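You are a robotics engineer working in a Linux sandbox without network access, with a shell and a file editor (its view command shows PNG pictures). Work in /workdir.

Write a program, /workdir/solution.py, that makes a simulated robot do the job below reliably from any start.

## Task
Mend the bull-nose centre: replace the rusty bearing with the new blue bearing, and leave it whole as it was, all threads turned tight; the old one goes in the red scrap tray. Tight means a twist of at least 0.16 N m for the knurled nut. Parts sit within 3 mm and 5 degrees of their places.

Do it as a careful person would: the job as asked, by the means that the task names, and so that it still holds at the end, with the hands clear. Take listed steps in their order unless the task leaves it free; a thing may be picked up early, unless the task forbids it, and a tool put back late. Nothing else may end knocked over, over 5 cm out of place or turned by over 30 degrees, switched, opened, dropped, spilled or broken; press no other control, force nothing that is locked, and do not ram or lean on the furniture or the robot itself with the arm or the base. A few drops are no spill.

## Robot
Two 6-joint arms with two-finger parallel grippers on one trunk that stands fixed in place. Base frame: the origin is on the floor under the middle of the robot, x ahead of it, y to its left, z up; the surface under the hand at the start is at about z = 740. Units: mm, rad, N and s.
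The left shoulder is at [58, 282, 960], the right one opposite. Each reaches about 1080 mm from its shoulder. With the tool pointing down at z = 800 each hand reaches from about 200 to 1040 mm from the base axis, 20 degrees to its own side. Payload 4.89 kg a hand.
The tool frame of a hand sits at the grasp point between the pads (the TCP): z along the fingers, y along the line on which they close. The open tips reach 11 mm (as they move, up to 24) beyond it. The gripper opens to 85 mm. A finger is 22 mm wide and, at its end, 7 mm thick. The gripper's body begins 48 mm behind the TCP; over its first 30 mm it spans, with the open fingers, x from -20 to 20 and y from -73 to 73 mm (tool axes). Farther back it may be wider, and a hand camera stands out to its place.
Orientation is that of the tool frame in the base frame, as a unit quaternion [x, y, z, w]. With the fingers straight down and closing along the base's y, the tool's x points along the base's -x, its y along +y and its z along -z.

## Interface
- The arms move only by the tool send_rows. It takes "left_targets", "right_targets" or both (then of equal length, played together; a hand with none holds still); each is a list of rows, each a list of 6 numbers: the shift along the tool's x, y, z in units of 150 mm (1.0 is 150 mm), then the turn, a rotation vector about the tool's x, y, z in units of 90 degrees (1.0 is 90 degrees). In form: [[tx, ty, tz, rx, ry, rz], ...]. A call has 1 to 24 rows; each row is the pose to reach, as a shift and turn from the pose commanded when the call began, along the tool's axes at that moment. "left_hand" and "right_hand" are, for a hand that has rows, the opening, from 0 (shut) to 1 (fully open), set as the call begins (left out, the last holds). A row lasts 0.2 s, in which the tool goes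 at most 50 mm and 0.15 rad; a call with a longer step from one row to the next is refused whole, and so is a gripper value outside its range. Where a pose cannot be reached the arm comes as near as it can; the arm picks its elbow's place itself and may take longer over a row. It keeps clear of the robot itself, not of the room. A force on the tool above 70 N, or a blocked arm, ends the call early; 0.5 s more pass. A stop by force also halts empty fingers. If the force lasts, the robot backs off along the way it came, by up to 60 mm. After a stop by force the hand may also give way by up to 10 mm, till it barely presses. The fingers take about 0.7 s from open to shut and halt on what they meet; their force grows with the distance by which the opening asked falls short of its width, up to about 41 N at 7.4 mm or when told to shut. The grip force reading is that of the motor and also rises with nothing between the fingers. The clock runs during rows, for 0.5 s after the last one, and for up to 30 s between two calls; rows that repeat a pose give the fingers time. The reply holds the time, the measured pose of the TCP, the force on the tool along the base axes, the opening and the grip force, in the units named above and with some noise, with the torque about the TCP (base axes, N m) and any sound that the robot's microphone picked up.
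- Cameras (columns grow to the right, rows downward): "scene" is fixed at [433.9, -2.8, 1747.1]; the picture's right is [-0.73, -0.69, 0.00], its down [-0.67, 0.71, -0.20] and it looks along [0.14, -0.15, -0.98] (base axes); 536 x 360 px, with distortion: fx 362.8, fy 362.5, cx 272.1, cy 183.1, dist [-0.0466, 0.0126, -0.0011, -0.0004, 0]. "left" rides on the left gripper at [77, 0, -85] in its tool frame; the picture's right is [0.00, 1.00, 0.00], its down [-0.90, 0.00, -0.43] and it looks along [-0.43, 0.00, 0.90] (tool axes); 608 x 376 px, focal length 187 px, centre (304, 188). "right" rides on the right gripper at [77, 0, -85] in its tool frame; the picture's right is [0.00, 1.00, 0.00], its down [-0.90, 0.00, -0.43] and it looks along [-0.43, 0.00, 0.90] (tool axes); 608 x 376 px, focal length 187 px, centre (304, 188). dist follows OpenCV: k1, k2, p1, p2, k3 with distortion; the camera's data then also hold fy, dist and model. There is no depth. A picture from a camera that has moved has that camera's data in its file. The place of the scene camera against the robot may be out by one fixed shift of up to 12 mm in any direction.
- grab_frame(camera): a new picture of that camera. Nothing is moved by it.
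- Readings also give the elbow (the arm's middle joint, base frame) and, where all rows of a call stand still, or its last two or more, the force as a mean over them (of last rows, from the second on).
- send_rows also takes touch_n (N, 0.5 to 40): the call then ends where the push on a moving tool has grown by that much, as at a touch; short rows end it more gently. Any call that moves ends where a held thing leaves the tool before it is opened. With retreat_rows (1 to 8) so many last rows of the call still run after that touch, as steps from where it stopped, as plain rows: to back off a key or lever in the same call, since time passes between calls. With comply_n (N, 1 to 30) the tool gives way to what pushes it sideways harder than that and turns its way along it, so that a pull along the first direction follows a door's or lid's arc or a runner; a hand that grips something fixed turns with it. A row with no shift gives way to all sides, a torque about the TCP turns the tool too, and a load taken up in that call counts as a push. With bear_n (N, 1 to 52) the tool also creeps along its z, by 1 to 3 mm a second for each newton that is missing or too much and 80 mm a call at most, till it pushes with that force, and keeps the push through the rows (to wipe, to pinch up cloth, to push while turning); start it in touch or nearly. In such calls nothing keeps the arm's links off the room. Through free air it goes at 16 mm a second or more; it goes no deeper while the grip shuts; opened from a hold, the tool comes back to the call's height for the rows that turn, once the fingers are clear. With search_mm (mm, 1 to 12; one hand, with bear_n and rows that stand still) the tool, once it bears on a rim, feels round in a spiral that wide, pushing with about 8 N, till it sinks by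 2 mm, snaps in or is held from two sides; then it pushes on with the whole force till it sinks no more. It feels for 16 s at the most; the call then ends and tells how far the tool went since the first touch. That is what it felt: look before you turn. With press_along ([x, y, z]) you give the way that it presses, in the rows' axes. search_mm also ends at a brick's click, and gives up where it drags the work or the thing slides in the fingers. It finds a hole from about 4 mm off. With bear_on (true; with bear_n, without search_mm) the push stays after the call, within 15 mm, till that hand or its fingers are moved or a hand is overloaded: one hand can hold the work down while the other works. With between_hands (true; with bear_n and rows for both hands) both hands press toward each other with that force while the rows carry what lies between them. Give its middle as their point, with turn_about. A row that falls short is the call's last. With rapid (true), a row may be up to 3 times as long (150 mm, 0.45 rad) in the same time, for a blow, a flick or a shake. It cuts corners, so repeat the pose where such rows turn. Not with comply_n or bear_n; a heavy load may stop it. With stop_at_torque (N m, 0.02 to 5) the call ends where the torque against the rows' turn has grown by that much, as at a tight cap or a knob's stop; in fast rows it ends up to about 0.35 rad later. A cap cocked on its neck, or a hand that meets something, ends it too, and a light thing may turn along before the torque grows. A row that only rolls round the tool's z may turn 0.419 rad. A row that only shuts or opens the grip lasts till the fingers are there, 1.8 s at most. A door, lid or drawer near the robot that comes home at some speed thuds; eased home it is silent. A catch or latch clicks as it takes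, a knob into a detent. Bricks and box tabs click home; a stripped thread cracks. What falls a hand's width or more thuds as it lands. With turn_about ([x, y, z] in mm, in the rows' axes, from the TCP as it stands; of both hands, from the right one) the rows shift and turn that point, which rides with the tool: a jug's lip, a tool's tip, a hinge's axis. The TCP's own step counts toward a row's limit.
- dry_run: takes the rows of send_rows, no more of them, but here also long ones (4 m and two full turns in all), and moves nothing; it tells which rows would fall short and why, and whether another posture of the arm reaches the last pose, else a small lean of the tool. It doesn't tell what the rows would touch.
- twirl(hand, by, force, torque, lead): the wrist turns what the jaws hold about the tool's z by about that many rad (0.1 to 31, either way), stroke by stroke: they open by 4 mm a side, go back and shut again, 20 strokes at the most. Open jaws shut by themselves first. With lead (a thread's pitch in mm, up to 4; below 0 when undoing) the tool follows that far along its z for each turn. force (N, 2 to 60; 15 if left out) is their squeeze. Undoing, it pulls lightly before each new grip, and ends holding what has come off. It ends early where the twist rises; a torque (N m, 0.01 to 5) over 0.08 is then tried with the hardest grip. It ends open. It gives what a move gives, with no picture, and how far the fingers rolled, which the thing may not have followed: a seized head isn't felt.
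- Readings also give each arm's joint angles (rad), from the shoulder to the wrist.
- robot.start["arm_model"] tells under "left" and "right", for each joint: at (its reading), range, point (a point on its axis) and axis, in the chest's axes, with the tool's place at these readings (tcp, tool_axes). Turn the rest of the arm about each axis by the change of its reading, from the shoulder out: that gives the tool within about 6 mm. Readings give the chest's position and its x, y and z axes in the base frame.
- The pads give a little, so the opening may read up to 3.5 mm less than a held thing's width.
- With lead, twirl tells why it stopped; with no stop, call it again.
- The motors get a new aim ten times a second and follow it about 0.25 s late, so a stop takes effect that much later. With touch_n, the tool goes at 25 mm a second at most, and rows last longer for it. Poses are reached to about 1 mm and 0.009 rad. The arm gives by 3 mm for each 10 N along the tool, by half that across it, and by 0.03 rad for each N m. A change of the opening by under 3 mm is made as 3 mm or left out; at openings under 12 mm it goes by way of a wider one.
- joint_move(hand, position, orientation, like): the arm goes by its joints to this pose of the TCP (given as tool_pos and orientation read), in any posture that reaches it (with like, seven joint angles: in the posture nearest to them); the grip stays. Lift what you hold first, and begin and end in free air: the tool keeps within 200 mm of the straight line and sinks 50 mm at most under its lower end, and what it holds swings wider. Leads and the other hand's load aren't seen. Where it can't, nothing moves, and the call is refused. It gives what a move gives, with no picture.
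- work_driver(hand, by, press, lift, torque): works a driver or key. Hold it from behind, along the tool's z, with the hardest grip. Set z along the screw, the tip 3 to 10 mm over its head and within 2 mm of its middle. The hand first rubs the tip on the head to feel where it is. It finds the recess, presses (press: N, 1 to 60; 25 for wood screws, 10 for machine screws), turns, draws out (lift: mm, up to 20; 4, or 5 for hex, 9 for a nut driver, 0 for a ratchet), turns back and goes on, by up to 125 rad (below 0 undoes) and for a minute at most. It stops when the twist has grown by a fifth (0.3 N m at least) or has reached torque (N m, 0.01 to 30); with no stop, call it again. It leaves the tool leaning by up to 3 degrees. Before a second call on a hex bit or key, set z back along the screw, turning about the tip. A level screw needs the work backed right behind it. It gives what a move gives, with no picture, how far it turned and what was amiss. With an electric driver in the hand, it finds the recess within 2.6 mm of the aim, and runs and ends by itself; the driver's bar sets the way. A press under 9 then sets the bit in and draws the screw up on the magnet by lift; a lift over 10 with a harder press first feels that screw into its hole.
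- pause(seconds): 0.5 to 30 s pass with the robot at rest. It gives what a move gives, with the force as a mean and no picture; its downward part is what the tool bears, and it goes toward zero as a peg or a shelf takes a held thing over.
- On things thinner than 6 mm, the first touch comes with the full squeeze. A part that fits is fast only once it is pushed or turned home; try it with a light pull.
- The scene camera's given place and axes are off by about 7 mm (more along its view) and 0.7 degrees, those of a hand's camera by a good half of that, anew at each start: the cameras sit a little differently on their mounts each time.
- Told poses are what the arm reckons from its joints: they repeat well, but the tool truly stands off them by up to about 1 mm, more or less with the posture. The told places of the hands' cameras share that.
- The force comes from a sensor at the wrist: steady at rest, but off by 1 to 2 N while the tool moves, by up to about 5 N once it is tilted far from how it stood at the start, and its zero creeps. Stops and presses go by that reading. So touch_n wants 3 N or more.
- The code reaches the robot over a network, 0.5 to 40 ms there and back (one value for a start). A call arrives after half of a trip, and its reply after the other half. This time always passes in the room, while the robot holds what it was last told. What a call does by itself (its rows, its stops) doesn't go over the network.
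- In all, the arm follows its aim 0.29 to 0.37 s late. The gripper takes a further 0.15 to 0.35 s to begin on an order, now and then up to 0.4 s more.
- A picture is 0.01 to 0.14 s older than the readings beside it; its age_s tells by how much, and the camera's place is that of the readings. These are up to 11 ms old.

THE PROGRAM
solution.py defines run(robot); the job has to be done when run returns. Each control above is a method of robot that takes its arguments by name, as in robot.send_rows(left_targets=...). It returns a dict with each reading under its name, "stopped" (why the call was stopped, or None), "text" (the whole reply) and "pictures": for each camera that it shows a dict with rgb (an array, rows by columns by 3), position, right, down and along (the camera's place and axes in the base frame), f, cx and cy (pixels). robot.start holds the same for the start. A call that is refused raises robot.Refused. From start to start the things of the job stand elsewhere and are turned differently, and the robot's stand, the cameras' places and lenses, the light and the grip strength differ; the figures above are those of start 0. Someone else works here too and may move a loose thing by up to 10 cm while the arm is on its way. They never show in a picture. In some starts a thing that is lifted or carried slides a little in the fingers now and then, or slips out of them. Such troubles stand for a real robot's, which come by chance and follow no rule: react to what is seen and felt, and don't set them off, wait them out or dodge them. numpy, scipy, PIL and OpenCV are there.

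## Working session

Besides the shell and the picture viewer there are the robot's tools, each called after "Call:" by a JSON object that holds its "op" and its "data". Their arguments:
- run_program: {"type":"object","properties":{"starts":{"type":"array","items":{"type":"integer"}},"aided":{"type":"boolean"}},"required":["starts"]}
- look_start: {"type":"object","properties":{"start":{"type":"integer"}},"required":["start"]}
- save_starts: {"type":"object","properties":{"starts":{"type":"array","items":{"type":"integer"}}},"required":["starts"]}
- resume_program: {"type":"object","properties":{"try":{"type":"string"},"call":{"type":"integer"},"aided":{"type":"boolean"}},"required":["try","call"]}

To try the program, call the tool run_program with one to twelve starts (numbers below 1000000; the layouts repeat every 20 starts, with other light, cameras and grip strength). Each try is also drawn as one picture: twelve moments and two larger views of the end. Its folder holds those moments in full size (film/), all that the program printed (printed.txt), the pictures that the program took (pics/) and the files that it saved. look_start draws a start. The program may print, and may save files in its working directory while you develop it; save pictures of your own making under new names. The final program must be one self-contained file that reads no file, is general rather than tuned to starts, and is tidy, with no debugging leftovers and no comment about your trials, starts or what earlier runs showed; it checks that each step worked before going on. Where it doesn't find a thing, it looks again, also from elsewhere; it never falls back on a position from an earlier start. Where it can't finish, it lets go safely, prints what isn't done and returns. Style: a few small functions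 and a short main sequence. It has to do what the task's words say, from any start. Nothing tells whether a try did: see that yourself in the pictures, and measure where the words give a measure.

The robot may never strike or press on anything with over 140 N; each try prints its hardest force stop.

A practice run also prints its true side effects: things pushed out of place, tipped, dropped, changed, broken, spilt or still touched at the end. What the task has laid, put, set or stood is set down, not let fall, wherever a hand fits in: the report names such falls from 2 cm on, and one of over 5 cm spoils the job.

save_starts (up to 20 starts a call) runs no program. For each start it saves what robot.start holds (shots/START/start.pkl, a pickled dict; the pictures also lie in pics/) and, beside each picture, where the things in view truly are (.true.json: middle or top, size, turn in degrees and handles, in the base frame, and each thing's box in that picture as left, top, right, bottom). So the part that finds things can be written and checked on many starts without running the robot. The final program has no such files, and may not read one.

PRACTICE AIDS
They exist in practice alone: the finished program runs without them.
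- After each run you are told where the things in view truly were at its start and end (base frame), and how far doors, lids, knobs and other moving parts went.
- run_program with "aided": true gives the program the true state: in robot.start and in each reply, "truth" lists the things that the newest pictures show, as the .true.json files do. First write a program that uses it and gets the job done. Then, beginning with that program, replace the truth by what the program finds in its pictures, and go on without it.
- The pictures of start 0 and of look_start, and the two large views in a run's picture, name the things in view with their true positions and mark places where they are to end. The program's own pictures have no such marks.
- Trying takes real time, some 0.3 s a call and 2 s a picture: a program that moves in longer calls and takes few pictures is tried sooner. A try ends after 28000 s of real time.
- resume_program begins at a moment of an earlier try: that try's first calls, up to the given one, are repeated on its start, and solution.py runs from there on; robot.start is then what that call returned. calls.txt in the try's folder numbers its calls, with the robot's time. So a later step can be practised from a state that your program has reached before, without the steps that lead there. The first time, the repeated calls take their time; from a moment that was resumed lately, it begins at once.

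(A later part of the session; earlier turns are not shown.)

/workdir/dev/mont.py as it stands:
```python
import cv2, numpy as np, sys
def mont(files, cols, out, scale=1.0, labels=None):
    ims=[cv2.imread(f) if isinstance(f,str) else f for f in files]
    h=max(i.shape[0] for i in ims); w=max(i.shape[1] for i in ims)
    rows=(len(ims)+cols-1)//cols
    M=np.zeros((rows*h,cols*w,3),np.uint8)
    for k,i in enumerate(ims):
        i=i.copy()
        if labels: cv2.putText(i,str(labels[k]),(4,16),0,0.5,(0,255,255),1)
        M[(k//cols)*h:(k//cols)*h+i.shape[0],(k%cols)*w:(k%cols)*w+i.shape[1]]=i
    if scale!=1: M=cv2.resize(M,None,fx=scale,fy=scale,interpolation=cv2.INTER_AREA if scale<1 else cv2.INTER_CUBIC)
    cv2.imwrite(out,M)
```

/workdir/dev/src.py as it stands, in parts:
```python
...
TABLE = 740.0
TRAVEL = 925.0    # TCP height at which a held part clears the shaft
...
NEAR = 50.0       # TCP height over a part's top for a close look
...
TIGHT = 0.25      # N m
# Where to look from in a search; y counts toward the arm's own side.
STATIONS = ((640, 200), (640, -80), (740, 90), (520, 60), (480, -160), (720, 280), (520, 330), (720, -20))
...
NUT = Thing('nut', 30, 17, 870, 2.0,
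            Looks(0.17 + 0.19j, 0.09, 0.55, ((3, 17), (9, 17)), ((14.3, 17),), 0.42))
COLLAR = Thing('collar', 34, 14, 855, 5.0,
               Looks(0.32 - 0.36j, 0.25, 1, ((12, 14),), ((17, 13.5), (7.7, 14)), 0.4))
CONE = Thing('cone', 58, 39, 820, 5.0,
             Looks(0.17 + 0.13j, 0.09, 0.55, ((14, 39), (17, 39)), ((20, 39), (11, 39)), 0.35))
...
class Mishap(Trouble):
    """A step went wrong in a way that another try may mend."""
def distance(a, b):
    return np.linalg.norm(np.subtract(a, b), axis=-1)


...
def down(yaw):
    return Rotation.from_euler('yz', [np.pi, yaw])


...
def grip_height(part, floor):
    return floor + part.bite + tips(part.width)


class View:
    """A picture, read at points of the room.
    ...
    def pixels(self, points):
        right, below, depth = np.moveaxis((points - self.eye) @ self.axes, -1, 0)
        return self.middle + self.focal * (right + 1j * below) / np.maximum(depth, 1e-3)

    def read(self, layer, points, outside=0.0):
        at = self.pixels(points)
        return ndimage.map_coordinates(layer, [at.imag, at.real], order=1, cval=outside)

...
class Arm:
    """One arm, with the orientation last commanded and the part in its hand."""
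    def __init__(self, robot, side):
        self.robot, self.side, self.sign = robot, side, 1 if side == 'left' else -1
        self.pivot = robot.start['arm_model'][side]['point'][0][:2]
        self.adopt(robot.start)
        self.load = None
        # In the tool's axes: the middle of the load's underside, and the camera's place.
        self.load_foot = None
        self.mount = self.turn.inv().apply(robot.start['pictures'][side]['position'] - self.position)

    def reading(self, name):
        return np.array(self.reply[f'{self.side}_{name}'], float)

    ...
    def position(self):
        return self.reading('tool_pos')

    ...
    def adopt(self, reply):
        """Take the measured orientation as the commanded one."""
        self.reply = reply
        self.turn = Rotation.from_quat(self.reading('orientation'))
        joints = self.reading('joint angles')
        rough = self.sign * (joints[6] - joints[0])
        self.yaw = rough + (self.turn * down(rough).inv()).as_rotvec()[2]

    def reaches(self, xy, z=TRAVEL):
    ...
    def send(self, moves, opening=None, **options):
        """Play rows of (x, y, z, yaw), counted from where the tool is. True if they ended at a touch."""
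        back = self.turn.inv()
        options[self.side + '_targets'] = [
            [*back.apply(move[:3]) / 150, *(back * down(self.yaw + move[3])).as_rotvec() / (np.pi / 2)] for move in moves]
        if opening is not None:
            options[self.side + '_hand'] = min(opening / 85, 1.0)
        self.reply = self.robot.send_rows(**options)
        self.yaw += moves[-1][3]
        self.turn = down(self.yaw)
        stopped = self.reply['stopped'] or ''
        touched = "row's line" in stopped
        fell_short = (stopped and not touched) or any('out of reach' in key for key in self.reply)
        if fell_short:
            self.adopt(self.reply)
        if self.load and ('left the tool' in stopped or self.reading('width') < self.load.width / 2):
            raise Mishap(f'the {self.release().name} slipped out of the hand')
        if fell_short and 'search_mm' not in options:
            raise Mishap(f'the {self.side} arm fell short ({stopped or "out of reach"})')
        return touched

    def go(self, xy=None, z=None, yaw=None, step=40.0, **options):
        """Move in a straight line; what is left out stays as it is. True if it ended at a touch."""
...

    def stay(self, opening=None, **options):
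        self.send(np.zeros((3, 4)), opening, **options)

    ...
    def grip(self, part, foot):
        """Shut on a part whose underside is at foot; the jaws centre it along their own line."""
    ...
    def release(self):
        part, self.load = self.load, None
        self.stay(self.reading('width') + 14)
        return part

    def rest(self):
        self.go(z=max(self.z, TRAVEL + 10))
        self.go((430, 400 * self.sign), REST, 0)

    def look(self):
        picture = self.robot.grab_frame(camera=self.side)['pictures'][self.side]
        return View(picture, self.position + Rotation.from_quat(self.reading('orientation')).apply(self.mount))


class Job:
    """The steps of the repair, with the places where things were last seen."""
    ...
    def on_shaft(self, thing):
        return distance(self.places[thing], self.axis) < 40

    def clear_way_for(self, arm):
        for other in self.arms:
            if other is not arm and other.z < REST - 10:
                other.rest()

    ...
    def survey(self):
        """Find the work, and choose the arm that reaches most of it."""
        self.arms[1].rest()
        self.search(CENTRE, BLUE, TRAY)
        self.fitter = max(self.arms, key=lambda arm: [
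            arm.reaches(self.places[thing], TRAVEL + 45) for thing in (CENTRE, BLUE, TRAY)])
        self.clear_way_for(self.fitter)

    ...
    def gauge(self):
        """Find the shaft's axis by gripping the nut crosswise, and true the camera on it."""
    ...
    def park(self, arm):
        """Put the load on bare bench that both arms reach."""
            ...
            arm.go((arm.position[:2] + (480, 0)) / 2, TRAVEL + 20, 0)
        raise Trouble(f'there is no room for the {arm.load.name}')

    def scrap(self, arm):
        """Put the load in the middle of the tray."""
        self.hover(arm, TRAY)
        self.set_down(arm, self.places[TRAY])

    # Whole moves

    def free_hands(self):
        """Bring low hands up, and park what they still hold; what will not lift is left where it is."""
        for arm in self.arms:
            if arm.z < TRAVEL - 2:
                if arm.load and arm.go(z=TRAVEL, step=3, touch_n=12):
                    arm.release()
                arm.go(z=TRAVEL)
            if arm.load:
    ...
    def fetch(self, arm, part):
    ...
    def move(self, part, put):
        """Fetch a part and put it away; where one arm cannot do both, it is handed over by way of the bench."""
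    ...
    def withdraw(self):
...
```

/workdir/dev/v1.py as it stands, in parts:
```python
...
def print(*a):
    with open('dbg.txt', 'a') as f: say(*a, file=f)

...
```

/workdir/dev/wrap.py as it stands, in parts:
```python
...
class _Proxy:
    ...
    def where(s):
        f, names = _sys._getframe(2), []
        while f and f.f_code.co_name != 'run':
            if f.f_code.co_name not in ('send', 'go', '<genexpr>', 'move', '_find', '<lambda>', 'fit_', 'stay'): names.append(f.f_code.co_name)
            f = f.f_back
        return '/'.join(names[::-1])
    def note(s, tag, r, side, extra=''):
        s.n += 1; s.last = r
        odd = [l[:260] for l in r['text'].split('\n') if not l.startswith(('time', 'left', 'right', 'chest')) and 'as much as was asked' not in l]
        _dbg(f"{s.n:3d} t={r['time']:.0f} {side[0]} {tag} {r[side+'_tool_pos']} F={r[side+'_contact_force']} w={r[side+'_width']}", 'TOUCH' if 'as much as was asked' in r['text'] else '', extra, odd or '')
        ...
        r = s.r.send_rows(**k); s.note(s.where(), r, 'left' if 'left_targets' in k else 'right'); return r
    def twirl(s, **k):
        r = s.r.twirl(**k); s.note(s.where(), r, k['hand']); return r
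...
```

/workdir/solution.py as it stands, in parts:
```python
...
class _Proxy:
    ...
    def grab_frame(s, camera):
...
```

Call:
{"op": "run_program", "data": {"starts": [47,48,49,50,51,52,53,54,55,56,57,58], "aided": true}}

```text
start 47: the program ran to its end; ended at 2402 s after 653 calls; force stops 0; side effects: none; picture: runs/023_start47/film.png
truly, at the start (base frame, mm): blue bearing middle [710.0, -75.0, 745.0], turned -72.0 degrees; centre cone middle [690.0, 50.0, 839.0], turned -90.0 degrees; brass clamp collar middle [690.0, 50.0, 862.0], turned -90.0 degrees; knurled nut middle [690.0, 50.0, 878.0], turned -90.0 degrees; centre scrap top [608.0, -192.0, 744.0], turned -90.0 degrees; red scrap tray middle [608.0, -192.0, 752.0], turned -90.0 degrees
truly, at the end (base frame, mm): blue bearing middle [690.0, 50.0, 849.0], turned -50.0 degrees; centre cone middle [690.0, 50.0, 839.0], turned -65.0 degrees; brass clamp collar middle [690.0, 50.0, 866.0], turned -143.0 degrees; knurled nut middle [690.0, 50.0, 882.0], turned 37.0 degrees; rusty bearing middle [612.0, -193.0, 749.0], turned -90.0 degrees; centre scrap top [608.0, -192.0, 744.0], turned -90.0 degrees
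Trying again: the collar slipped out of the hand.
Trying again: the cone slipped out of the hand.
Trying again: the nut is not down on its seat.
Trying again: the nut is not down on its seat.
Trying again: the nut is not down on its seat.
Trying again: the nut is not down on its seat.
Trying again: the nut is not down on its seat.
Trying again: the nut is not down on its seat.
Trying again: the nut is not down on its seat.
Trying again: the nut is not down on its seat.
Stopped: the nut could not be moved. Not done: fit_ the nut

start 48: the program ran to its end; ended at 685 s after 239 calls; force stops 0; side effects: none; picture: runs/023_start48/film.png
truly, at the start (base frame, mm): blue bearing middle [538.0, 72.0, 745.0], turned -81.0 degrees; centre cone middle [640.0, 50.0, 839.0], turned -90.0 degrees; brass clamp collar middle [640.0, 50.0, 862.0], turned -90.0 degrees; knurled nut middle [640.0, 50.0, 878.0], turned -90.0 degrees; centre scrap top [660.0, -144.0, 744.0], turned -96.0 degrees; leaflet middle [882.0, 156.0, 873.0], turned -77.0 degrees; red scrap tray middle [660.0, -144.0, 752.0], turned -96.0 degrees
truly, at the end (base frame, mm): blue bearing middle [640.0, 50.0, 849.0], turned -81.0 degrees; centre cone middle [640.0, 50.0, 839.0], turned -90.0 degrees; brass clamp collar middle [640.0, 50.0, 862.0], turned -90.0 degrees; knurled nut middle [640.0, 50.0, 879.0], turned -31.0 degrees; rusty bearing middle [663.0, -145.0, 749.0], turned -90.0 degrees; centre scrap top [660.0, -144.0, 744.0], turned -96.0 degrees
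Done: the blue bearing is in, the nut is tight and the rusty bearing is in the tray.

start 49: the program ran to its end; ended at 705 s after 243 calls; force stops 0; side effects: none; picture: runs/023_start49/film.png
truly, at the start (base frame, mm): blue bearing middle [695.0, -80.0, 745.0], turned -141.0 degrees; centre cone middle [690.0, 50.0, 839.0], turned -90.0 degrees; brass clamp collar middle [690.0, 50.0, 862.0], turned -90.0 degrees; knurled nut middle [690.0, 50.0, 878.0], turned -90.0 degrees; centre scrap top [653.0, -185.0, 744.0], turned 179.0 degrees; red scrap tray middle [653.0, -185.0, 752.0], turned 179.0 degrees
truly, at the end (base frame, mm): blue bearing middle [690.0, 50.0, 849.0], turned -148.0 degrees; centre cone middle [690.0, 50.0, 839.0], turned -90.0 degrees; brass clamp collar middle [690.0, 50.0, 862.0], turned -90.0 degrees; knurled nut middle [690.0, 50.0, 879.0], turned -30.0 degrees; rusty bearing middle [654.0, -185.0, 749.0], turned -90.0 degrees; centre scrap top [653.0, -185.0, 744.0], turned 179.0 degrees
Trying again: the blue bearing is no longer there.
Done: the blue bearing is in, the nut is tight and the rusty bearing is in the tray.

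start 50: the program ran to its end; ended at 813 s after 303 calls; force stops 0; side effects: none; picture: runs/023_start50/film.png
truly, at the start (base frame, mm): blue bearing middle [860.0, 37.0, 745.0], turned -100.0 degrees; centre cone middle [740.0, 0.0, 839.0], turned -90.0 degrees; brass clamp collar middle [740.0, 0.0, 862.0], turned -90.0 degrees; knurled nut middle [740.0, 0.0, 878.0], turned -90.0 degrees; centre scrap top [673.0, -161.0, 744.0], turned -124.0 degrees; red scrap tray middle [673.0, -161.0, 752.0], turned -124.0 degrees
truly, at the end (base frame, mm): centre cone middle [740.0, 0.0, 839.0], turned -90.0 degrees; brass clamp collar middle [740.0, 0.0, 862.0], turned -90.0 degrees; knurled nut middle [740.0, 0.0, 879.0], turned -33.0 degrees; rusty bearing middle [678.0, -162.0, 749.0], turned -90.0 degrees; centre scrap top [673.0, -161.0, 744.0], turned -124.0 degrees
Trying again: the nut slipped out of the hand.
Trying again: the collar is no longer there.
Trying again: the collar is not where it was.
Done: the blue bearing is in, the nut is tight and the rusty bearing is in the tray.

start 51: the program ran to its end; ended at 890 s after 426 calls; force stops 0; side effects: none; picture: runs/023_start51/film.png
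truly, at the start (base frame, mm): blue bearing middle [664.0, -141.0, 745.0], turned -25.0 degrees; centre cone middle [740.0, 0.0, 839.0], turned -90.0 degrees; brass clamp collar middle [740.0, 0.0, 862.0], turned -90.0 degrees; knurled nut middle [740.0, 0.0, 878.0], turned -90.0 degrees; centre scrap top [792.0, -126.0, 744.0], turned 30.0 degrees
truly, at the end (base frame, mm): blue bearing middle [740.0, 0.0, 849.0], turned -20.0 degrees; centre cone middle [740.0, 0.0, 839.0], turned -90.0 degrees; brass clamp collar middle [740.0, 0.0, 862.0], turned -90.0 degrees; knurled nut middle [696.0, 128.0, 748.0], turned 105.0 degrees; rusty bearing middle [794.0, -125.0, 749.0], turned -90.0 degrees; centre scrap top [792.0, -126.0, 744.0], turned 30.0 degrees
Trying again: the nut slipped out of the hand.
Trying again: the nut does not take its thread.
Trying again: the nut does not take its thread.
Trying again: the nut does not take its thread.
Trying again: the nut does not take its thread.
Trying again: the nut does not take its thread.
Trying again: the nut does not take its thread.
Trying again: the nut does not take its thread.
Trying again: the nut does not take its thread.
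Stopped: the nut could not be moved. Not done: fit_ the nut

start 52: the program ran to its end; ended at 688 s after 235 calls; force stops 0; side effects: none; picture: runs/023_start52/film.png
truly, at the start (base frame, mm): blue bearing middle [585.0, -111.0, 745.0], turned -91.0 degrees; centre cone middle [690.0, -50.0, 839.0], turned -90.0 degrees; brass clamp collar middle [690.0, -50.0, 862.0], turned -90.0 degrees; knurled nut middle [690.0, -50.0, 878.0], turned -90.0 degrees; centre scrap top [648.0, -351.0, 744.0], turned -95.0 degrees; red scrap tray middle [648.0, -351.0, 752.0], turned -95.0 degrees
truly, at the end (base frame, mm): blue bearing middle [690.0, -50.0, 849.0], turned -90.0 degrees; centre cone middle [689.0, -50.0, 839.0], turned -90.0 degrees; brass clamp collar middle [690.0, -50.0, 862.0], turned -90.0 degrees; knurled nut middle [690.0, -50.0, 879.0], turned -15.0 degrees; rusty bearing middle [651.0, -352.0, 749.0], turned -90.0 degrees; centre scrap top [648.0, -351.0, 744.0], turned -95.0 degrees; red scrap tray middle [648.0, -351.0, 752.0], turned -95.0 degrees
Done: the blue bearing is in, the nut is tight and the rusty bearing is in the tray.

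start 53: the program ran to its end; ended at 847 s after 315 calls; force stops 0; side effects: none; picture: runs/023_start53/film.png
truly, at the start (base frame, mm): blue bearing middle [598.0, -44.0, 745.0], turned 16.0 degrees; centre cone middle [740.0, 50.0, 839.0], turned -90.0 degrees; brass clamp collar middle [740.0, 50.0, 862.0], turned -90.0 degrees; knurled nut middle [740.0, 50.0, 878.0], turned -90.0 degrees; centre scrap top [682.0, -179.0, 744.0], turned -90.0 degrees; red scrap tray middle [682.0, -179.0, 752.0], turned -90.0 degrees
truly, at the end (base frame, mm): blue bearing middle [740.0, 50.0, 849.0], turned 44.0 degrees; centre cone middle [740.0, 50.0, 839.0], turned -55.0 degrees; brass clamp collar middle [740.0, 50.0, 862.0], turned -90.0 degrees; knurled nut middle [740.0, 50.0, 878.0], turned -136.0 degrees; rusty bearing middle [687.0, -180.0, 749.0], turned -90.0 degrees; centre scrap top [682.0, -179.0, 744.0], turned -90.0 degrees
Trying again: the nut slipped out of the hand.
Trying again: the nut is not where it was.
Trying again: the cone slipped out of the hand.
Trying again: the cone is not where it was.
Trying again: the blue bearing slipped out of the hand.
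Done: the blue bearing is in, the nut is tight and the rusty bearing is in the tray.

start 54: the program ran to its end; ended at 762 s after 260 calls; force stops 0; side effects: none; picture: runs/023_start54/film.png
truly, at the start (base frame, mm): blue bearing middle [670.0, -87.0, 745.0], turned -108.0 degrees; centre cone middle [840.0, 50.0, 839.0], turned -90.0 degrees; brass clamp collar middle [840.0, 50.0, 862.0], turned -90.0 degrees; knurled nut middle [840.0, 50.0, 878.0], turned -90.0 degrees; centre scrap top [882.0, -168.0, 744.0], turned -70.0 degrees
truly, at the end (base frame, mm): centre cone middle [840.0, 50.0, 839.0], turned -90.0 degrees; brass clamp collar middle [840.0, 50.0, 862.0], turned -90.0 degrees; knurled nut middle [840.0, 50.0, 879.0], turned 19.0 degrees; rusty bearing middle [885.0, -169.0, 749.0], turned -90.0 degrees; centre scrap top [882.0, -168.0, 744.0], turned -70.0 degrees
Done: the blue bearing is in, the nut is tight and the rusty bearing is in the tray.

start 55: the program ran to its end; ended at 708 s after 249 calls; force stops 0; side effects: none; picture: runs/023_start55/film.png
truly, at the start (base frame, mm): blue bearing middle [488.0, -1.0, 745.0], turned 103.0 degrees; centre cone middle [640.0, 50.0, 839.0], turned -90.0 degrees; brass clamp collar middle [640.0, 50.0, 862.0], turned -90.0 degrees; knurled nut middle [640.0, 50.0, 878.0], turned -90.0 degrees; centre scrap top [527.0, -236.0, 744.0], turned -77.0 degrees; red scrap tray middle [527.0, -236.0, 752.0], turned -77.0 degrees
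truly, at the end (base frame, mm): blue bearing middle [640.0, 50.0, 849.0], turned 103.0 degrees; centre cone middle [640.0, 50.0, 839.0], turned -60.0 degrees; brass clamp collar middle [640.0, 50.0, 862.0], turned -90.0 degrees; knurled nut middle [640.0, 50.0, 879.0], turned -31.0 degrees; rusty bearing middle [531.0, -236.0, 749.0], turned -90.0 degrees; centre scrap top [527.0, -236.0, 744.0], turned -77.0 degrees; red scrap tray middle [527.0, -236.0, 752.0], turned -77.0 degrees
Trying again: the cone slipped out of the hand.
Done: the blue bearing is in, the nut is tight and the rusty bearing is in the tray.

start 56: the program ran to its end; ended at 703 s after 235 calls; force stops 0; side effects: none; picture: runs/023_start56/film.png
truly, at the start (base frame, mm): blue bearing middle [806.0, -147.0, 745.0], turned 138.0 degrees; centre cone middle [740.0, -50.0, 839.0], turned -90.0 degrees; brass clamp collar middle [740.0, -50.0, 862.0], turned -90.0 degrees; knurled nut middle [740.0, -50.0, 878.0], turned -90.0 degrees; centre scrap top [866.0, -284.0, 744.0], turned -91.0 degrees
truly, at the end (base frame, mm): blue bearing middle [740.0, -50.0, 849.0], turned 137.0 degrees; centre cone middle [740.0, -50.0, 839.0], turned -90.0 degrees; brass clamp collar middle [740.0, -50.0, 862.0], turned -90.0 degrees; knurled nut middle [740.0, -50.0, 879.0], turned -11.0 degrees; rusty bearing middle [869.0, -286.0, 749.0], turned -90.0 degrees; centre scrap top [866.0, -284.0, 744.0], turned -91.0 degrees
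Done: the blue bearing is in, the nut is tight and the rusty bearing is in the tray.

start 57: the program ran to its end; ended at 704 s after 235 calls; force stops 0; side effects: none; picture: runs/023_start57/film.png
truly, at the start (base frame, mm): blue bearing middle [720.0, -87.0, 745.0], turned 97.0 degrees; centre cone middle [640.0, 50.0, 839.0], turned -90.0 degrees; brass clamp collar middle [640.0, 50.0, 862.0], turned -90.0 degrees; knurled nut middle [640.0, 50.0, 878.0], turned -90.0 degrees; centre scrap top [515.0, -154.0, 744.0], turned -100.0 degrees; red scrap tray middle [515.0, -154.0, 752.0], turned -100.0 degrees
truly, at the end (base frame, mm): blue bearing middle [640.0, 50.0, 849.0], turned 98.0 degrees; centre cone middle [640.0, 50.0, 839.0], turned -90.0 degrees; brass clamp collar middle [640.0, 50.0, 862.0], turned -90.0 degrees; knurled nut middle [640.0, 50.0, 879.0], turned -31.0 degrees; rusty bearing middle [518.0, -156.0, 749.0], turned -90.0 degrees; centre scrap top [515.0, -154.0, 744.0], turned -100.0 degrees
Done: the blue bearing is in, the nut is tight and the rusty bearing is in the tray.

start 58: the program ran to its end; ended at 719 s after 246 calls; force stops 0; side effects: none; picture: runs/023_start58/film.png
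truly, at the start (base frame, mm): blue bearing middle [766.0, 0.0, 745.0], turned -65.0 degrees; centre cone middle [640.0, 0.0, 839.0], turned -90.0 degrees; brass clamp collar middle [640.0, 0.0, 862.0], turned -90.0 degrees; knurled nut middle [640.0, 0.0, 878.0], turned -90.0 degrees; centre scrap top [644.0, -251.0, 744.0], turned -123.0 degrees; red scrap tray middle [644.0, -251.0, 752.0], turned -123.0 degrees
truly, at the end (base frame, mm): blue bearing middle [640.0, 0.0, 849.0], turned -41.0 degrees; centre cone middle [640.0, 0.0, 839.0], turned -90.0 degrees; brass clamp collar middle [640.0, 0.0, 862.0], turned -90.0 degrees; knurled nut middle [640.0, 0.0, 879.0], turned -26.0 degrees; rusty bearing middle [649.0, -255.0, 749.0], turned -82.0 degrees; centre scrap top [644.0, -251.0, 744.0], turned -123.0 degrees
Trying again: the rusty bearing slipped out of the hand.
Done: the blue bearing is in, the nut is tight and the rusty bearing is in the tray.
```

```bash
cd /workdir && python dev/summ.py 023 | grep -v "left the\|turn_nut/feel \[" | cut -c1-170 | awk '/^023/{c=0} c++<7'; echo; for s in 47 51 53; do echo == $s; grep -n -A6 "slipped out" runs/023_start$s/dbg.txt | grep -E "TRUTH|slipped|FIND" | cut -c1-100; done; sed -n '/FIT collar/,/FIT nut/p' runs/023_start47/dbg.txt | cut -c1-130 | head -24
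```

```text
023_start47 r blue[ 0.  -0.2][4.6, 4.7, 4.3, 4.5, 4.5] cone[ 0.4 -0.3][0.2] coll[-1.8 -0.3][10.7, 9.7, 9.5, 3.9, 3.8] nut[-0.3  0.1][0.2] nut[-0.2  0.1][-0.2] nut[0. 0.][
       97 t=266 r park/set_down [594.5, -46.0, 925.4] F=[0.6, -0.5, -1.0] w=0.0      ['heard: thud', 'stopped in row 6 (right hand): the held thing left
      98 park/set_down/release !!! Mishap the collar slipped out of the hand
      99 TRUTH brass clamp collar [576.0, -105.0, 747.0] tilt 180
      109 TRUTH brass clamp collar [576.0, -106.0, 904.0] tilt 180
      195 fetch/pick_up/release !!! Mishap the cone slipped out of the hand
      250 TRUTH brass clamp collar [690.0, 50.0, 866.0] tilt 180
023_start48 r blue[-0.2 -0.1][-0.2] cone[0.  0.2][-0.2] coll[-0.4 -0.1][8.6, 9.9, -0.3] nut[-0.5 -0.1][-0.1] 
023_start49 r blue[0.1 0.2][0.3] cone[-0.3 -0.1][-0.1] coll[0.1 0. ][-0.3] nut[-0.9  0.1][-0.1] 
      144 fetch/pick_up !!! Mishap the blue bearing is no longer there
023_start50 r blue[-0.2  0. ][0.1] cone[ 0.1 -0.2][0.0] coll[ 0.3 -0.2][-0.7] nut[-0.7  0.1][-0.2] 
      84 park/set_down/release !!! Mishap the nut slipped out of the hand
      228 fetch/pick_up !!! Mishap the collar is no longer there
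      231 fetch/pick_up/hover !!! Mishap the collar is not where it was
023_start51 r blue[ 0.5 -0.2][-0.4] cone[ 0.5 -0.1][-0.3] coll[ 0.4 -0.1][0.0] nut[ 0.  -0.1][-0.1] nut[ 0.3 -0.5][-0.1] nut[-0.5  0. ][0.0] nut[0. 0.][0.0] nut[-0.5  0. 
       81 t=230 r park/set_down [696.1, 127.9, 827.4] F=[0.1, 0.0, 1.3] w=0.0   [    ['heard: thud', 'stopped in row 4 (right hand): the held thing left
      82 park/set_down/release !!! Mishap the nut slipped out of the hand
      84 TRUTH knurled nut [667.0, 151.0, 748.0] tilt 180
      94 TRUTH knurled nut [667.0, 151.0, 907.0] tilt 180
      100 TRUTH knurled nut [696.0, 121.0, 748.0] tilt 180
      237 fit/screw_down/turn_nut/feel !!! Mishap the nut does not take its thread
023_start52 r blue[-0.2  0.1][-0.2] cone[0.3 0.1][-0.2] coll[ 0.2 -0.1][-0.2] nut[-0.2  0. ][-0.1] 
023_start53 r blue[ 0.2 -0.1][0.0] cone[0.2 0.1][7.4, 0.1] coll[0.4 0. ][-0.3] nut[-0.2  0.1][0.0] 
       79 t=233 r park/set_down [718.7, 113.7, 925.4] F=[0.3, -0.2, 0.2] w=0.0       ['heard: thud', 'stopped in row 14 (right hand): the held thing lef
      80 park/set_down/release !!! Mishap the nut slipped out of the hand
      81 fetch/pick_up/hover !!! Mishap the nut is not where it was
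      155 t=378 r park [610.1, 24.6, 945.4] F=[0.1, -0.1, 0.2] w=41.6   ['heard:     ['heard: thud', 'stopped in row 6 (right hand): the held thing left
      156 park/release !!! Mishap the cone slipped out of the hand
      164 fetch/pick_up/hover !!! Mishap the cone is not where it was
023_start54 l blue[ 0.4 -0.2][-0.3] cone[-0.1  0.1][-0.2] coll[0.7 0.1][-0.3] nut[ 0.  -0.1][-0.1] 
023_start55 r blue[0.5 0. ][-0.2] cone[0.4 0. ][0.1] coll[ 0.6 -0.3][-0.3] nut[-0.5  0. ][-0.2] 
      115 t=302 r park/set_down [635.8, 213.8, 925.6] F=[0.5, 0.9, -0.1] w=42.8      ['heard: thud', 'stopped in row 7 (right hand): the held thing left
      116 park/set_down/release !!! Mishap the cone slipped out of the hand
023_start56 r blue[0.2 0.2][-0.1] cone[-0.2 -0.2][-0.3] coll[0.6 0.2][-0.2] nut[-0.4 -0.1][-0.2] 
023_start57 r blue[0.4 0.1][0.0] cone[ 0.6 -0.1][0.2] coll[0.2 0.1][-0.2] nut[-0.3 -0.1][-0.3] 
023_start58 r blue[ 0.4 -0.4][0.0] cone[0.4 0.2][0.2] coll[ 0.1 -0.2][-0.5] nut[ 0.4 -0.2][-0.1] 
      132 fetch/take_off/release !!! Mishap the rusty bearing slipped out of the hand

== 47
121:!!! Mishap the collar slipped out of the hand
123-      TRUTH brass clamp collar [576.0, -105.0, 747.0] tilt 180
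124-      FIND 100 collar span 130: [ 576.6 -103. ] 0.56
126-      FIND 102 collar span 130: [ 576.6 -105. ] 0.75
225:!!! Mishap the cone slipped out of the hand
228-      FIND 198 cone span 130: [590.2 247. ] 0.74
231-      FIND 201 cone span 12: [590.2 246.7] 0.55
== 51
102:!!! Mishap the nut slipped out of the hand
105-      TRUTH knurled nut [667.0, 151.0, 748.0] tilt 180
106-      FIND 85 nut span 130: [664.5 152.9] 0.58
108-      FIND 87 nut span 130: [662.7 151.4] 0.45
== 53
100:!!! Mishap the nut slipped out of the hand
102-      TRUTH knurled nut [822.0, 244.0, 748.0] tilt 0
103-      FIND 82 nut span 130: None 
106-      FIND 84 nut span 420: [824.9 244.6] 0.56
190:!!! Mishap the cone slipped out of the hand
259:!!! Mishap the blue bearing slipped out of the hand
262-      TRUTH blue bearing [599.0, 9.0, 745.0] tilt 180
263-      FIND 218 blue bearing span 130: [600.3   9.6] 0.75
265-      FIND 220 blue bearing span 130: [599.9   9.2] 0.73
      FIT collar aim [689.9, 50.2] seat 882.7
229 t=529 r fit [689.6, 50.1, 925.2] F=[-0.4, -0.4, -1.5] w=32.8   
230 t=531 r fit/feel [689.9, 50.1, 915.0] F=[0.6, 0.4, -1.3] w=32.8   
231 t=532 r fit [690.0, 50.2, 912.9] F=[0.9, 0.8, -1.5] w=32.8   
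232 t=536 r fit/feel [689.7, 50.1, 896.0] F=[-0.1, -0.3, -0.8] w=32.8   
233 t=537 r fit/feel [689.2, 50.3, 893.4] F=[-1.8, -0.2, -0.1] w=32.8 TOUCH  
234 t=538 r fit [689.4, 50.1, 894.0] F=[0.7, -0.1, -0.8] w=32.8   
235 t=540 r fit/feel [688.6, 50.4, 892.4] F=[-2.5, 0.2, 0.4] w=32.8 TOUCH  
236 t=541 r fit [689.5, 49.9, 893.7] F=[-1.2, 0.4, -0.8] w=32.8   
237 t=543 r fit/feel [688.7, 50.2, 892.2] F=[-3.3, -0.1, 0.0] w=32.8 TOUCH  
238 t=545 r fit [688.1, 50.0, 886.6] F=[0.1, 0.9, 0.6] w=32.8   ['the right tool went since the first touch: [-0.5, -0.3, -5.6]', 
239 t=547 r fit/feel [688.1, 50.0, 886.6] F=[0.3, 0.5, 0.4] w=32.8 TOUCH  
240 t=548 r fit [687.9, 49.9, 887.4] F=[-0.3, 0.4, -0.6] w=32.8   
241 t=550 r fit/feel [688.1, 49.9, 886.5] F=[-0.2, -0.1, 0.7] w=32.8 TOUCH  
242 t=551 r fit [687.9, 50.1, 887.3] F=[-0.2, -0.1, -0.6] w=32.8   
243 t=552 r fit/release [687.9, 50.1, 887.3] F=[0.0, 0.1, 0.2] w=47.3   
244 t=554 r fit/stack_top [688.1, 50.0, 950.7] F=[0.5, 0.3, -0.6] w=47.3   
245 t=555 r fit/stack_top [690.4, 50.0, 950.6] F=[0.5, 0.0, -0.4] w=20.0   
246 t=560 r fit/stack_top/feel [690.7, 50.2, 918.9] F=[0.8, 1.4, 0.8] w=20.0   
247 t=565 r fit/stack_top/feel [690.5, 50.4, 892.7] F=[0.3, 0.0, 1.1] w=20.0 TOUCH  
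248 t=566 r fit/stack_top [690.2, 50.2, 900.6] F=[-0.2, 0.1, -0.6] w=20.0   
249 t=568 r fit [690.5, 50.4, 925.1] F=[0.0, 0.4, -0.9] w=20.0   
250 t=570 r fetch/pick_up/hover [646.0, 178.1, 924.8] F=[1.3, 0.1, -0.4] w=20.0   
      TRUTH blue bearing [690.0, 50.0, 849.0] tilt 0
```

```bash
cd /workdir/dev && cat > e10.py <<'E'
import pickle,sys,glob,re
from src import *
from mont import mont
ims=[];labs=[]
def crop(e,t,label):
    v=View(e['pic'],e['pic']['position']); foot=np.array(t['centre'],float)
    c=v.pixels(foot); r=int(abs(v.pixels(foot+[0,30,0])-c))+2
    im=cv2.getRectSubPix(e['pic']['rgb'][...,::-1].copy(),(2*r,2*r),(float(c.real),float(c.imag)))
    ims.append(cv2.resize(((im/255.)**0.7*255).astype(np.uint8),(200,200),interpolation=cv2.INTER_CUBIC)); labs.append(label)
for run,name in (('023_start47','brass clamp collar'),('023_start49','brass clamp collar'),('023_start51','knurled nut'),('023_start53','blue bearing'),('020_start33','blue bearing')):
    k=0; seen=set()
    for e in pickle.load(open(f'../runs/{run}/log.pkl','rb')):
        for t in e['truth']:
            key=(e['tag'].split('/')[-2]=='hover',t.get('tilt'))
            if t['name']==name and t['foot_top_z'][0]<745 and distance(t['centre'][:2],e['pos'][:2])<30 and key not in seen:
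                seen.add(key); crop(e,t,f"{run[-2:]} {e['tag'].split('/')[-2]} {t['tilt']}")
mont(ims,7,'m1.png',labels=labs)
E
python e10.py; ls ../start0/pics
```

```text
000_left.json
000_left.png
000_right.json
000_right.png
000_scene.json
000_scene.png
```

View /workdir/dev/m1.png

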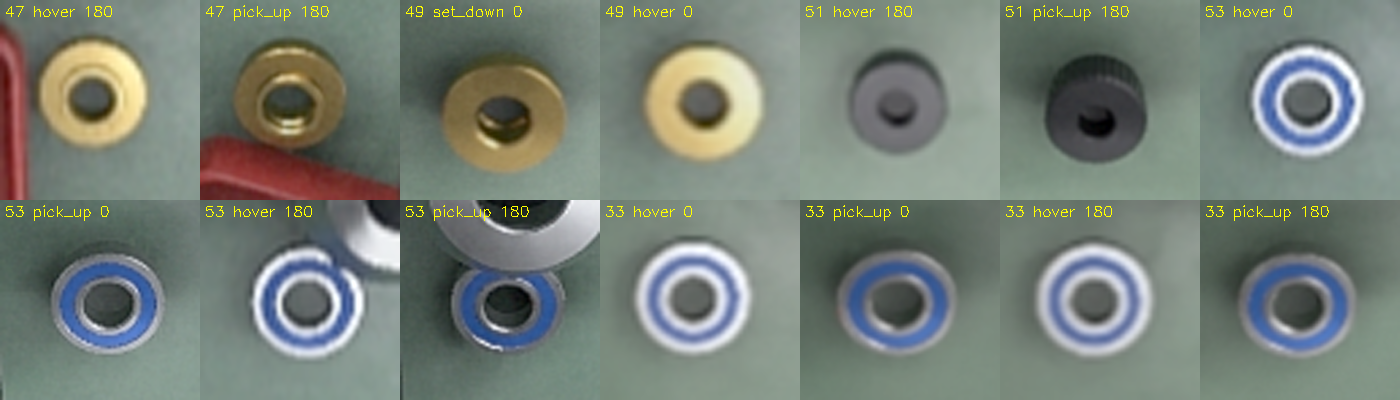

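```bash
cd /workdir && python - <<'E'
import pickle,glob,numpy as np
np.set_printoptions(precision=2,suppress=True,linewidth=200)
f=sorted(glob.glob('shots/*/start.pkl'))[0]; s=pickle.load(open(f,'rb'))
for side in ('left','right'):
    m=s['arm_model'][side]
    for k in m: print(side,k,np.array(m[k]).tolist())
E
```

```text
left at [0.01658, 0.00157, 0.0, 1.50098, 1.50238, 1.57097, 0.01728]
left range [[-2.96706, 2.96706], [-1.65806, 1.95477], [0.0, 0.0], [0.03491, 2.86234], [-1.15192, 4.76475], [-2.96706, 2.96706], [-3.05433, 3.05433]]
left point [[60.0, 420.0, 0.0], [57.7, 282.0, 0.0], [57.7, 282.0, 0.0], [60.6, 413.0, 425.0], [451.6, 406.5, 451.7], [449.5, 279.5, 451.7], [549.5, 277.9, 351.7]]
left axis [[0.0, 0.0, -1.0], [0.0165, 0.9999, 0.0], [0.0, 0.0, 0.0], [0.0165, 0.9999, 0.0], [-0.0165, -0.9999, 0.0], [0.9999, -0.0165, -0.0002], [0.0002, -0.0002, 1.0]]
left slides [False, False, False, False, False, False, False]
left tcp [549.4, 277.9, 209.7]
left tool_axes [[-1.0, -0.0007, 0.0002], [-0.0007, 1.0, 0.0002], [-0.0002, 0.0002, -1.0]]
right at [-0.05655, 0.32655, 0.0, 1.39173, 1.7188, 1.5708, -0.05637]
right range [[-2.96706, 2.96706], [-1.65806, 1.95477], [0.0, 0.0], [0.03491, 2.86234], [-1.15192, 4.76475], [-2.96706, 2.96706], [-3.05433, 3.05433]]
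right point [[60.0, -420.0, 0.0], [67.8, -282.2, 0.0], [67.8, -282.2, 0.0], [196.5, -420.7, 402.5], [583.7, -442.7, 344.9], [590.8, -315.9, 344.9], [690.7, -321.5, 245.0]]
right axis [[0.0, 0.0, 1.0], [0.0566, 0.9984, 0.0], [0.0, 0.0, 0.0], [0.0566, 0.9984, 0.0], [-0.0566, -0.9984, 0.0], [-0.9984, 0.0566, -0.0005], [0.0005, 0.0001, -1.0]]
right slides [False, False, False, False, False, False, False]
right tcp [690.8, -321.5, 102.9]
right tool_axes [[-1.0, 0.0003, -0.0005], [0.0003, 1.0, 0.0001], [0.0005, 0.0001, -1.0]]
```

```bash
cd /workdir/dev && python - <<'E'
s=open('src.py').read()
def rep(a,b):
    global s
    assert s.count(a)==1,a
    s=s.replace(a,b)
rep('''# Where to look from''','''MEETING = np.array([470.0, 0.0, 990.0])   # where a part goes from one hand to the other
# Where to look from''')
rep('''        self.adopt(robot.start)
        self.load = None
''','''        self.lean = Rotation.identity()
        self.adopt(robot.start)
        self.load = None
''')
rep('''        self.yaw = rough + (self.turn * down(rough).inv()).as_rotvec()[2]
''','''        self.yaw = rough + (self.lean.inv() * self.turn * down(rough).inv()).as_rotvec()[2]

    def pose(self, yaw):
        return self.lean * down(yaw)
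''')
rep('''(back * down(self.yaw + move[3]))''','''(back * self.pose(self.yaw + move[3]))''')
rep('''        self.turn = down(self.yaw)
''','''        self.turn = self.pose(self.yaw)
''')
rep('''    def stay(self, opening=None, **options):
''','''    def swing(self, position, lean=0.0, yaw=0.0):
        """Go by the joints to a pose in which the tool leans toward the other arm."""
        like = self.reading('joint angles')
        like[5:] = np.pi / 2 - lean, like[0] + self.sign * yaw
        self.lean = Rotation.from_euler('x', -self.sign * lean)
        self.adopt(self.robot.joint_move(hand=self.side, position=position.tolist(),
                                         orientation=self.pose(yaw).as_quat().tolist(), like=like.tolist()))
        self.go(position[:2], position[2], yaw)

    def stay(self, opening=None, **options):
''')
rep('''    # Whole moves
''','''    def turn_over(self, giver):
        """Pass the load to the other hand, which takes it from the opposite side. Returns that arm."""
        taker = self.arms[giver is self.arms[0]]
        part, lean = giver.load, np.radians(65)
        aside = {arm: MEETING + (0, 170 * arm.sign, 0) for arm in self.arms}
        giver.go(aside[giver][:2], MEETING[2], 0)
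        taker.go(aside[taker][:2] * (1, 1.5), MEETING[2] + 60, 0, opening=part.width + 20)
        try:
            giver.swing(MEETING, lean)
            way = giver.turn.apply((0, 0, 1))
            foot = giver.position + giver.turn.apply(giver.load_foot) - part.height * way
            grasp = foot + grip_height(part, 0) * way
            taker.swing(grasp + 60 * way, np.pi - lean, -taker.sign * np.pi / 2)
            giver.stay()
            if taker.go(grasp[:2], grasp[2], step=4, touch_n=8):
                raise Mishap(f'the other hand does not fit round the {part.name}')
            taker.grip(part, foot)
            giver.release()
        finally:
            for arm in (giver, taker):
                back = arm.position - arm.turn.apply((0, 0, 60))
                arm.go(back[:2], back[2], step=15)
                arm.swing(aside[arm] + (0, 0, 40))
        giver.rest()
        return taker

    # Whole moves
''')
open('src.py','w').write(s)
w=open('wrap.py').read()
w=w.replace("    def twirl(s","    def joint_move(s, **k):\n        r = s.r.joint_move(**k); s.note(s.where() + '/JM', r, k['hand'], str(r[k['hand'] + '_joint angles'])); return r\n    def twirl(s")
open('wrap.py','w').write(w)
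E
cat > flip.py <<'E'

def run(robot):
    job = Job(robot); job.survey(); job.gauge()
    for part in (NUT, COLLAR, CONE):
        try:
            job.fetch(job.fitter, part)
            arm = job.turn_over(job.fitter)
            job.park(arm)
        except (Mishap, robot.Refused) as m: print(m)
        arm = job.fitter; job.free_hands(); job.clear_way_for(arm)
        xy = job.places[part]
        if job.on_shaft(part): break
        def hover(): arm.go(xy, TRAVEL, 0); arm.look()
        def pick_up():
            for yaw in (0, 0.7):
                arm.go(xy, TABLE + part.height + NEAR, yaw, opening=part.width + 20); arm.look()
            arm.go(z=TRAVEL)
        hover(); pick_up()
    job.withdraw()
E
cat src.py flip.py wrap.py > ../solution.py
```

```text
(no output)
```

Call:
{"op": "run_program", "data": {"starts": [32], "aided": true}}

```text
start 32: the program crashed; ended at 261 s after 96 calls; force stops 0; side effects: none; picture: runs/024_start32/film.png
truly, at the start (base frame, mm): blue bearing middle [585.0, -111.0, 745.0], turned -91.0 degrees; centre cone middle [690.0, -50.0, 839.0], turned -90.0 degrees; brass clamp collar middle [690.0, -50.0, 862.0], turned -90.0 degrees; knurled nut middle [690.0, -50.0, 878.0], turned -90.0 degrees; centre scrap top [648.0, -351.0, 744.0], turned -95.0 degrees; red scrap tray middle [648.0, -351.0, 752.0], turned -95.0 degrees
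truly, at the end (base frame, mm): blue bearing middle [585.0, -111.0, 745.0], turned -91.0 degrees; centre cone middle [690.0, -50.0, 839.0], turned -90.0 degrees; brass clamp collar middle [690.0, -50.0, 862.0], turned -90.0 degrees; knurled nut middle [562.0, -6.0, 748.0], turned 27.0 degrees; centre scrap top [648.0, -351.0, 744.0], turned -95.0 degrees; red scrap tray middle [648.0, -351.0, 752.0], turned -95.0 degrees; leaflet middle [979.0, -26.0, 873.0], turned -84.0 degrees
row 1 steps farther than a row can; nothing moved
Traceback (most recent call last):
  File "solution.py", line 652, in run
    try: _run(p)
         ~~~~^^^
  File "solution.py", line 584, in run
    arm = job.fitter; job.free_hands(); job.clear_way_for(arm)
                                        ~~~~~~~~~~~~~~~~~^^^^^
  File "solution.py", line 276, in clear_way_for
    other.rest()
    ~~~~~~~~~~^^
  File "solution.py", line 249, in rest
    self.go(z=max(self.z, TRAVEL + 10))
    ~~~~~~~^^^^^^^^^^^^^^^^^^^^^^^^^^^^
  File "solution.py", line 216, in go
    return any(self.send(moves, **options) for _ in range(calls))
  File "solution.py", line 216, in <genexpr>
    return any(self.send(moves, **options) for _ in range(calls))
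               ~~~~~~~~~^^^^^^^^^^^^^^^^^^
  File "solution.py", line 195, in send
    self.reply = self.robot.send_rows(**options)
                 ~~~~~~~~~~~~~~~~~~~~^^^^^^^^^^^
  File "solution.py", line 616, in send_rows
    r = s.r.send_rows(**k); s.note(s.where(), r, 'left' if 'left_targets' in k else 'right'); return r
Refused: row 1 steps farther than a row can; nothing moved
```

```bash
cd /workdir && sed -n '/turn_over/,$p' runs/024_start32/dbg.txt | cut -c1-330
```

```text
 78 t=233 r turn_over [580.1, -109.6, 957.7] F=[0.3, 0.5, -0.8] w=29.5   
 79 t=237 r turn_over [470.0, -170.3, 989.9] F=[0.1, 0.6, -0.7] w=29.5   
 80 t=239 l turn_over [469.9, 255.0, 1049.7] F=[-0.4, 0.8, -0.5] w=50.4   
 81 t=241 r turn_over/swing/JM [470.0, -0.1, 990.2] F=[1.5, -0.4, 0.3] w=29.5  [0.157, 0.248, 0.0, 2.244, 2.82, 0.461, 0.361] 
 82 t=242 r turn_over/swing [470.0, -0.1, 989.9] F=[0.9, -0.4, 0.5] w=29.5   
 83 t=244 r turn_over [469.9, -54.4, 1014.9] F=[0.7, 0.2, 0.1] w=29.5   
 84 t=246 r turn_over/swing/JM [469.7, -170.0, 1030.1] F=[-0.1, 0.1, -0.5] w=29.5  [0.264, -0.035, 0.0, 1.899, 1.864, 1.569, 0.265] 
 85 t=248 r turn_over/swing [469.8, -169.9, 1029.9] F=[-0.2, 0.2, -0.7] w=29.5   
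      TRUTH knurled nut [470.0, -170.0, 1013.0] tilt 0
 87 t=250 r free_hands/park/set_down [561.8, -5.6, 924.1] F=[-0.6, 0.3, -0.5] w=29.5   
 88 t=252 r free_hands/park/set_down [561.8, -6.1, 786.1] F=[-0.3, 0.7, -0.5] w=29.5   
 89 t=256 r free_hands/park/set_down/feel [561.8, -6.1, 765.9] F=[-0.1, 0.9, 0.4] w=29.5 TOUCH  
 90 t=258 r free_hands/park/set_down/release [561.8, -6.1, 766.0] F=[-0.5, 0.6, 0.3] w=43.9   
 91 t=259 r free_hands/park/set_down [561.7, -6.2, 807.0] F=[-0.2, 0.5, -0.2] w=43.9   
      TRUTH knurled nut [562.0, -6.0, 748.0] tilt 0
      FIND 92 nut span 12: [562.   -6.2] 0.63
 93 t=261 r free_hands/park/set_down [561.9, -6.3, 924.8] F=[-0.5, 0.8, -0.3] w=43.9   
```

```bash
cd /workdir/dev && cat > t1.py <<'E'

def run(robot):
    L, R = Arm(robot, 'left'), Arm(robot, 'right')
    way = R.turn.apply((0, 0, 1)); print(way, R.position)
    for back in (94, 150):
      for yaw in (-np.pi / 2, np.pi / 2):
        try:
            L.swing(R.position + back * way, np.pi - np.radians(65), yaw); print(back, yaw, 'ok', L.reading('joint angles'), L.reading('elbow'))
            b = R.position + 34 * way
            print(L.go(b[:2], b[2], step=4, touch_n=8), L.position, b, L.reply['text'])
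            return
        except (robot.Refused, Mishap) as e: print(back, yaw, e)
E
cat src.py t1.py > ../solution.py
```

```text
(no output)
```

Call:
{"op": "resume_program", "data": {"try": "runs/024_start32", "call": 82, "aided": true}}

```text
start 32: the program crashed; ended at 242 s after 0 calls; force stops 0; side effects: centre nut is still touched; picture: runs/025_start32/film.png
truly, at the start (base frame, mm): blue bearing middle [585.0, -111.0, 745.0], turned -91.0 degrees; centre cone middle [690.0, -50.0, 839.0], turned -90.0 degrees; brass clamp collar middle [690.0, -50.0, 862.0], turned -90.0 degrees; knurled nut middle [690.0, -50.0, 878.0], turned -90.0 degrees; centre scrap top [648.0, -351.0, 744.0], turned -95.0 degrees; red scrap tray middle [648.0, -351.0, 752.0], turned -95.0 degrees
truly, at the end (base frame, mm): blue bearing middle [585.0, -111.0, 745.0], turned -91.0 degrees; centre cone middle [690.0, -50.0, 839.0], turned -90.0 degrees; brass clamp collar middle [690.0, -50.0, 862.0], turned -90.0 degrees; knurled nut middle [470.0, 15.0, 982.0], turned 12.0 degrees; centre scrap top [648.0, -351.0, 744.0], turned -95.0 degrees
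Traceback (most recent call last):
  File "solution.py", line 577, in run
    L, R = Arm(robot, 'left'), Arm(robot, 'right')
           ~~~^^^^^^^^^^^^^^^
  File "solution.py", line 160, in __init__
    self.mount = self.turn.inv().apply(robot.start['pictures'][side]['position'] - self.position)
                                       ~~~~~~~~~~~~~~~~~~~~~~~^^^^^^
KeyError: 'left'
```

```bash
cd /workdir/dev && sed -i "s|^def run(robot):|def run(robot):\n    robot.start['pictures'] = {s: robot.grab_frame(camera=s)['pictures'][s] for s in ('left', 'right')}|" t1.py && cat src.py t1.py > ../solution.py
```

```text
(no output)
```

Call:
{"op": "resume_program", "data": {"try": "runs/024_start32", "call": 82, "aided": true}}

```text
start 32: the program ran to its end; ended at 242 s after 6 calls; force stops 0; side effects: centre nut is still touched; picture: runs/026_start32/film.png
truly, at the start (base frame, mm): blue bearing middle [585.0, -111.0, 745.0], turned -91.0 degrees; centre cone middle [690.0, -50.0, 839.0], turned -90.0 degrees; brass clamp collar middle [690.0, -50.0, 862.0], turned -90.0 degrees; knurled nut middle [690.0, -50.0, 878.0], turned -90.0 degrees; centre scrap top [648.0, -351.0, 744.0], turned -95.0 degrees; red scrap tray middle [648.0, -351.0, 752.0], turned -95.0 degrees
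truly, at the end (base frame, mm): blue bearing middle [585.0, -111.0, 745.0], turned -91.0 degrees; centre cone middle [690.0, -50.0, 839.0], turned -90.0 degrees; brass clamp collar middle [690.0, -50.0, 862.0], turned -90.0 degrees; knurled nut middle [470.0, 15.0, 982.0], turned 12.0 degrees; centre scrap top [648.0, -351.0, 744.0], turned -95.0 degrees
[ 6.06311038e-04  9.08143878e-01 -4.18657771e-01] [469.8  -0.  989.9]
94 -1.5707963267948966 it found no way there; nothing moved
94 1.5707963267948966 it found no way there; nothing moved
150 -1.5707963267948966 it found no way there; nothing moved
150 1.5707963267948966 it found no way there; nothing moved
```

```bash
cd /workdir/dev && cat > t1.py <<'E'

def run(robot):
    robot.start['pictures'] = {s: robot.grab_frame(camera=s)['pictures'][s] for s in ('left', 'right')}
    L, R = Arm(robot, 'left'), Arm(robot, 'right')
    way = R.turn.apply((0, 0, 1))
    for back in (94, 200):
      for yaw in (-np.pi / 2, np.pi / 2):
        T = Rotation.from_euler('x', -np.radians(115)) * down(yaw); p = R.position + back * way
        row = [*L.turn.inv().apply(p - L.position) / 150, *(L.turn.inv() * T).as_rotvec() / (np.pi / 2)]
        print(back, yaw, robot.dry_run(left_targets=[row])['text'][:500])
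        try:
            r = robot.joint_move(hand='left', position=p.tolist(), orientation=T.as_quat().tolist()); print('JM ok', r['left_joint angles'], r['left_elbow']); return
        except robot.Refused as e: print(e)
E
cat src.py t1.py > ../solution.py
```

```text
(no output)
```

Call:
{"op": "resume_program", "data": {"try": "runs/024_start32", "call": 82}}

```text
start 32: the program ran to its end; ended at 242 s after 10 calls; force stops 0; side effects: centre nut is still touched; picture: runs/027_start32/film.png
truly, at the start (base frame, mm): blue bearing middle [585.0, -111.0, 745.0], turned -91.0 degrees; centre cone middle [690.0, -50.0, 839.0], turned -90.0 degrees; brass clamp collar middle [690.0, -50.0, 862.0], turned -90.0 degrees; knurled nut middle [690.0, -50.0, 878.0], turned -90.0 degrees; centre scrap top [648.0, -351.0, 744.0], turned -95.0 degrees; red scrap tray middle [648.0, -351.0, 752.0], turned -95.0 degrees
truly, at the end (base frame, mm): blue bearing middle [585.0, -111.0, 745.0], turned -91.0 degrees; centre cone middle [690.0, -50.0, 839.0], turned -90.0 degrees; brass clamp collar middle [690.0, -50.0, 862.0], turned -90.0 degrees; knurled nut middle [470.0, 15.0, 982.0], turned 12.0 degrees; centre scrap top [648.0, -351.0, 744.0], turned -95.0 degrees
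94 -1.5707963267948966 left hand would fall short: row 1 (row 1: joint 4 at its end (1 is at the shoulder); short by 44.0 mm and 0.559 rad; another posture of the arm reaches the last pose)
it found no way there; nothing moved
94 1.5707963267948966 every row is in reach
it found no way there; nothing moved
200 -1.5707963267948966 left hand would fall short: row 1 (row 1: joint 6 at its end (1 is at the shoulder); short by 37.0 mm and 0.541 rad; another posture of the arm reaches the last pose)
it found no way there; nothing moved
200 1.5707963267948966 every row is in reach
it found no way there; nothing moved
```

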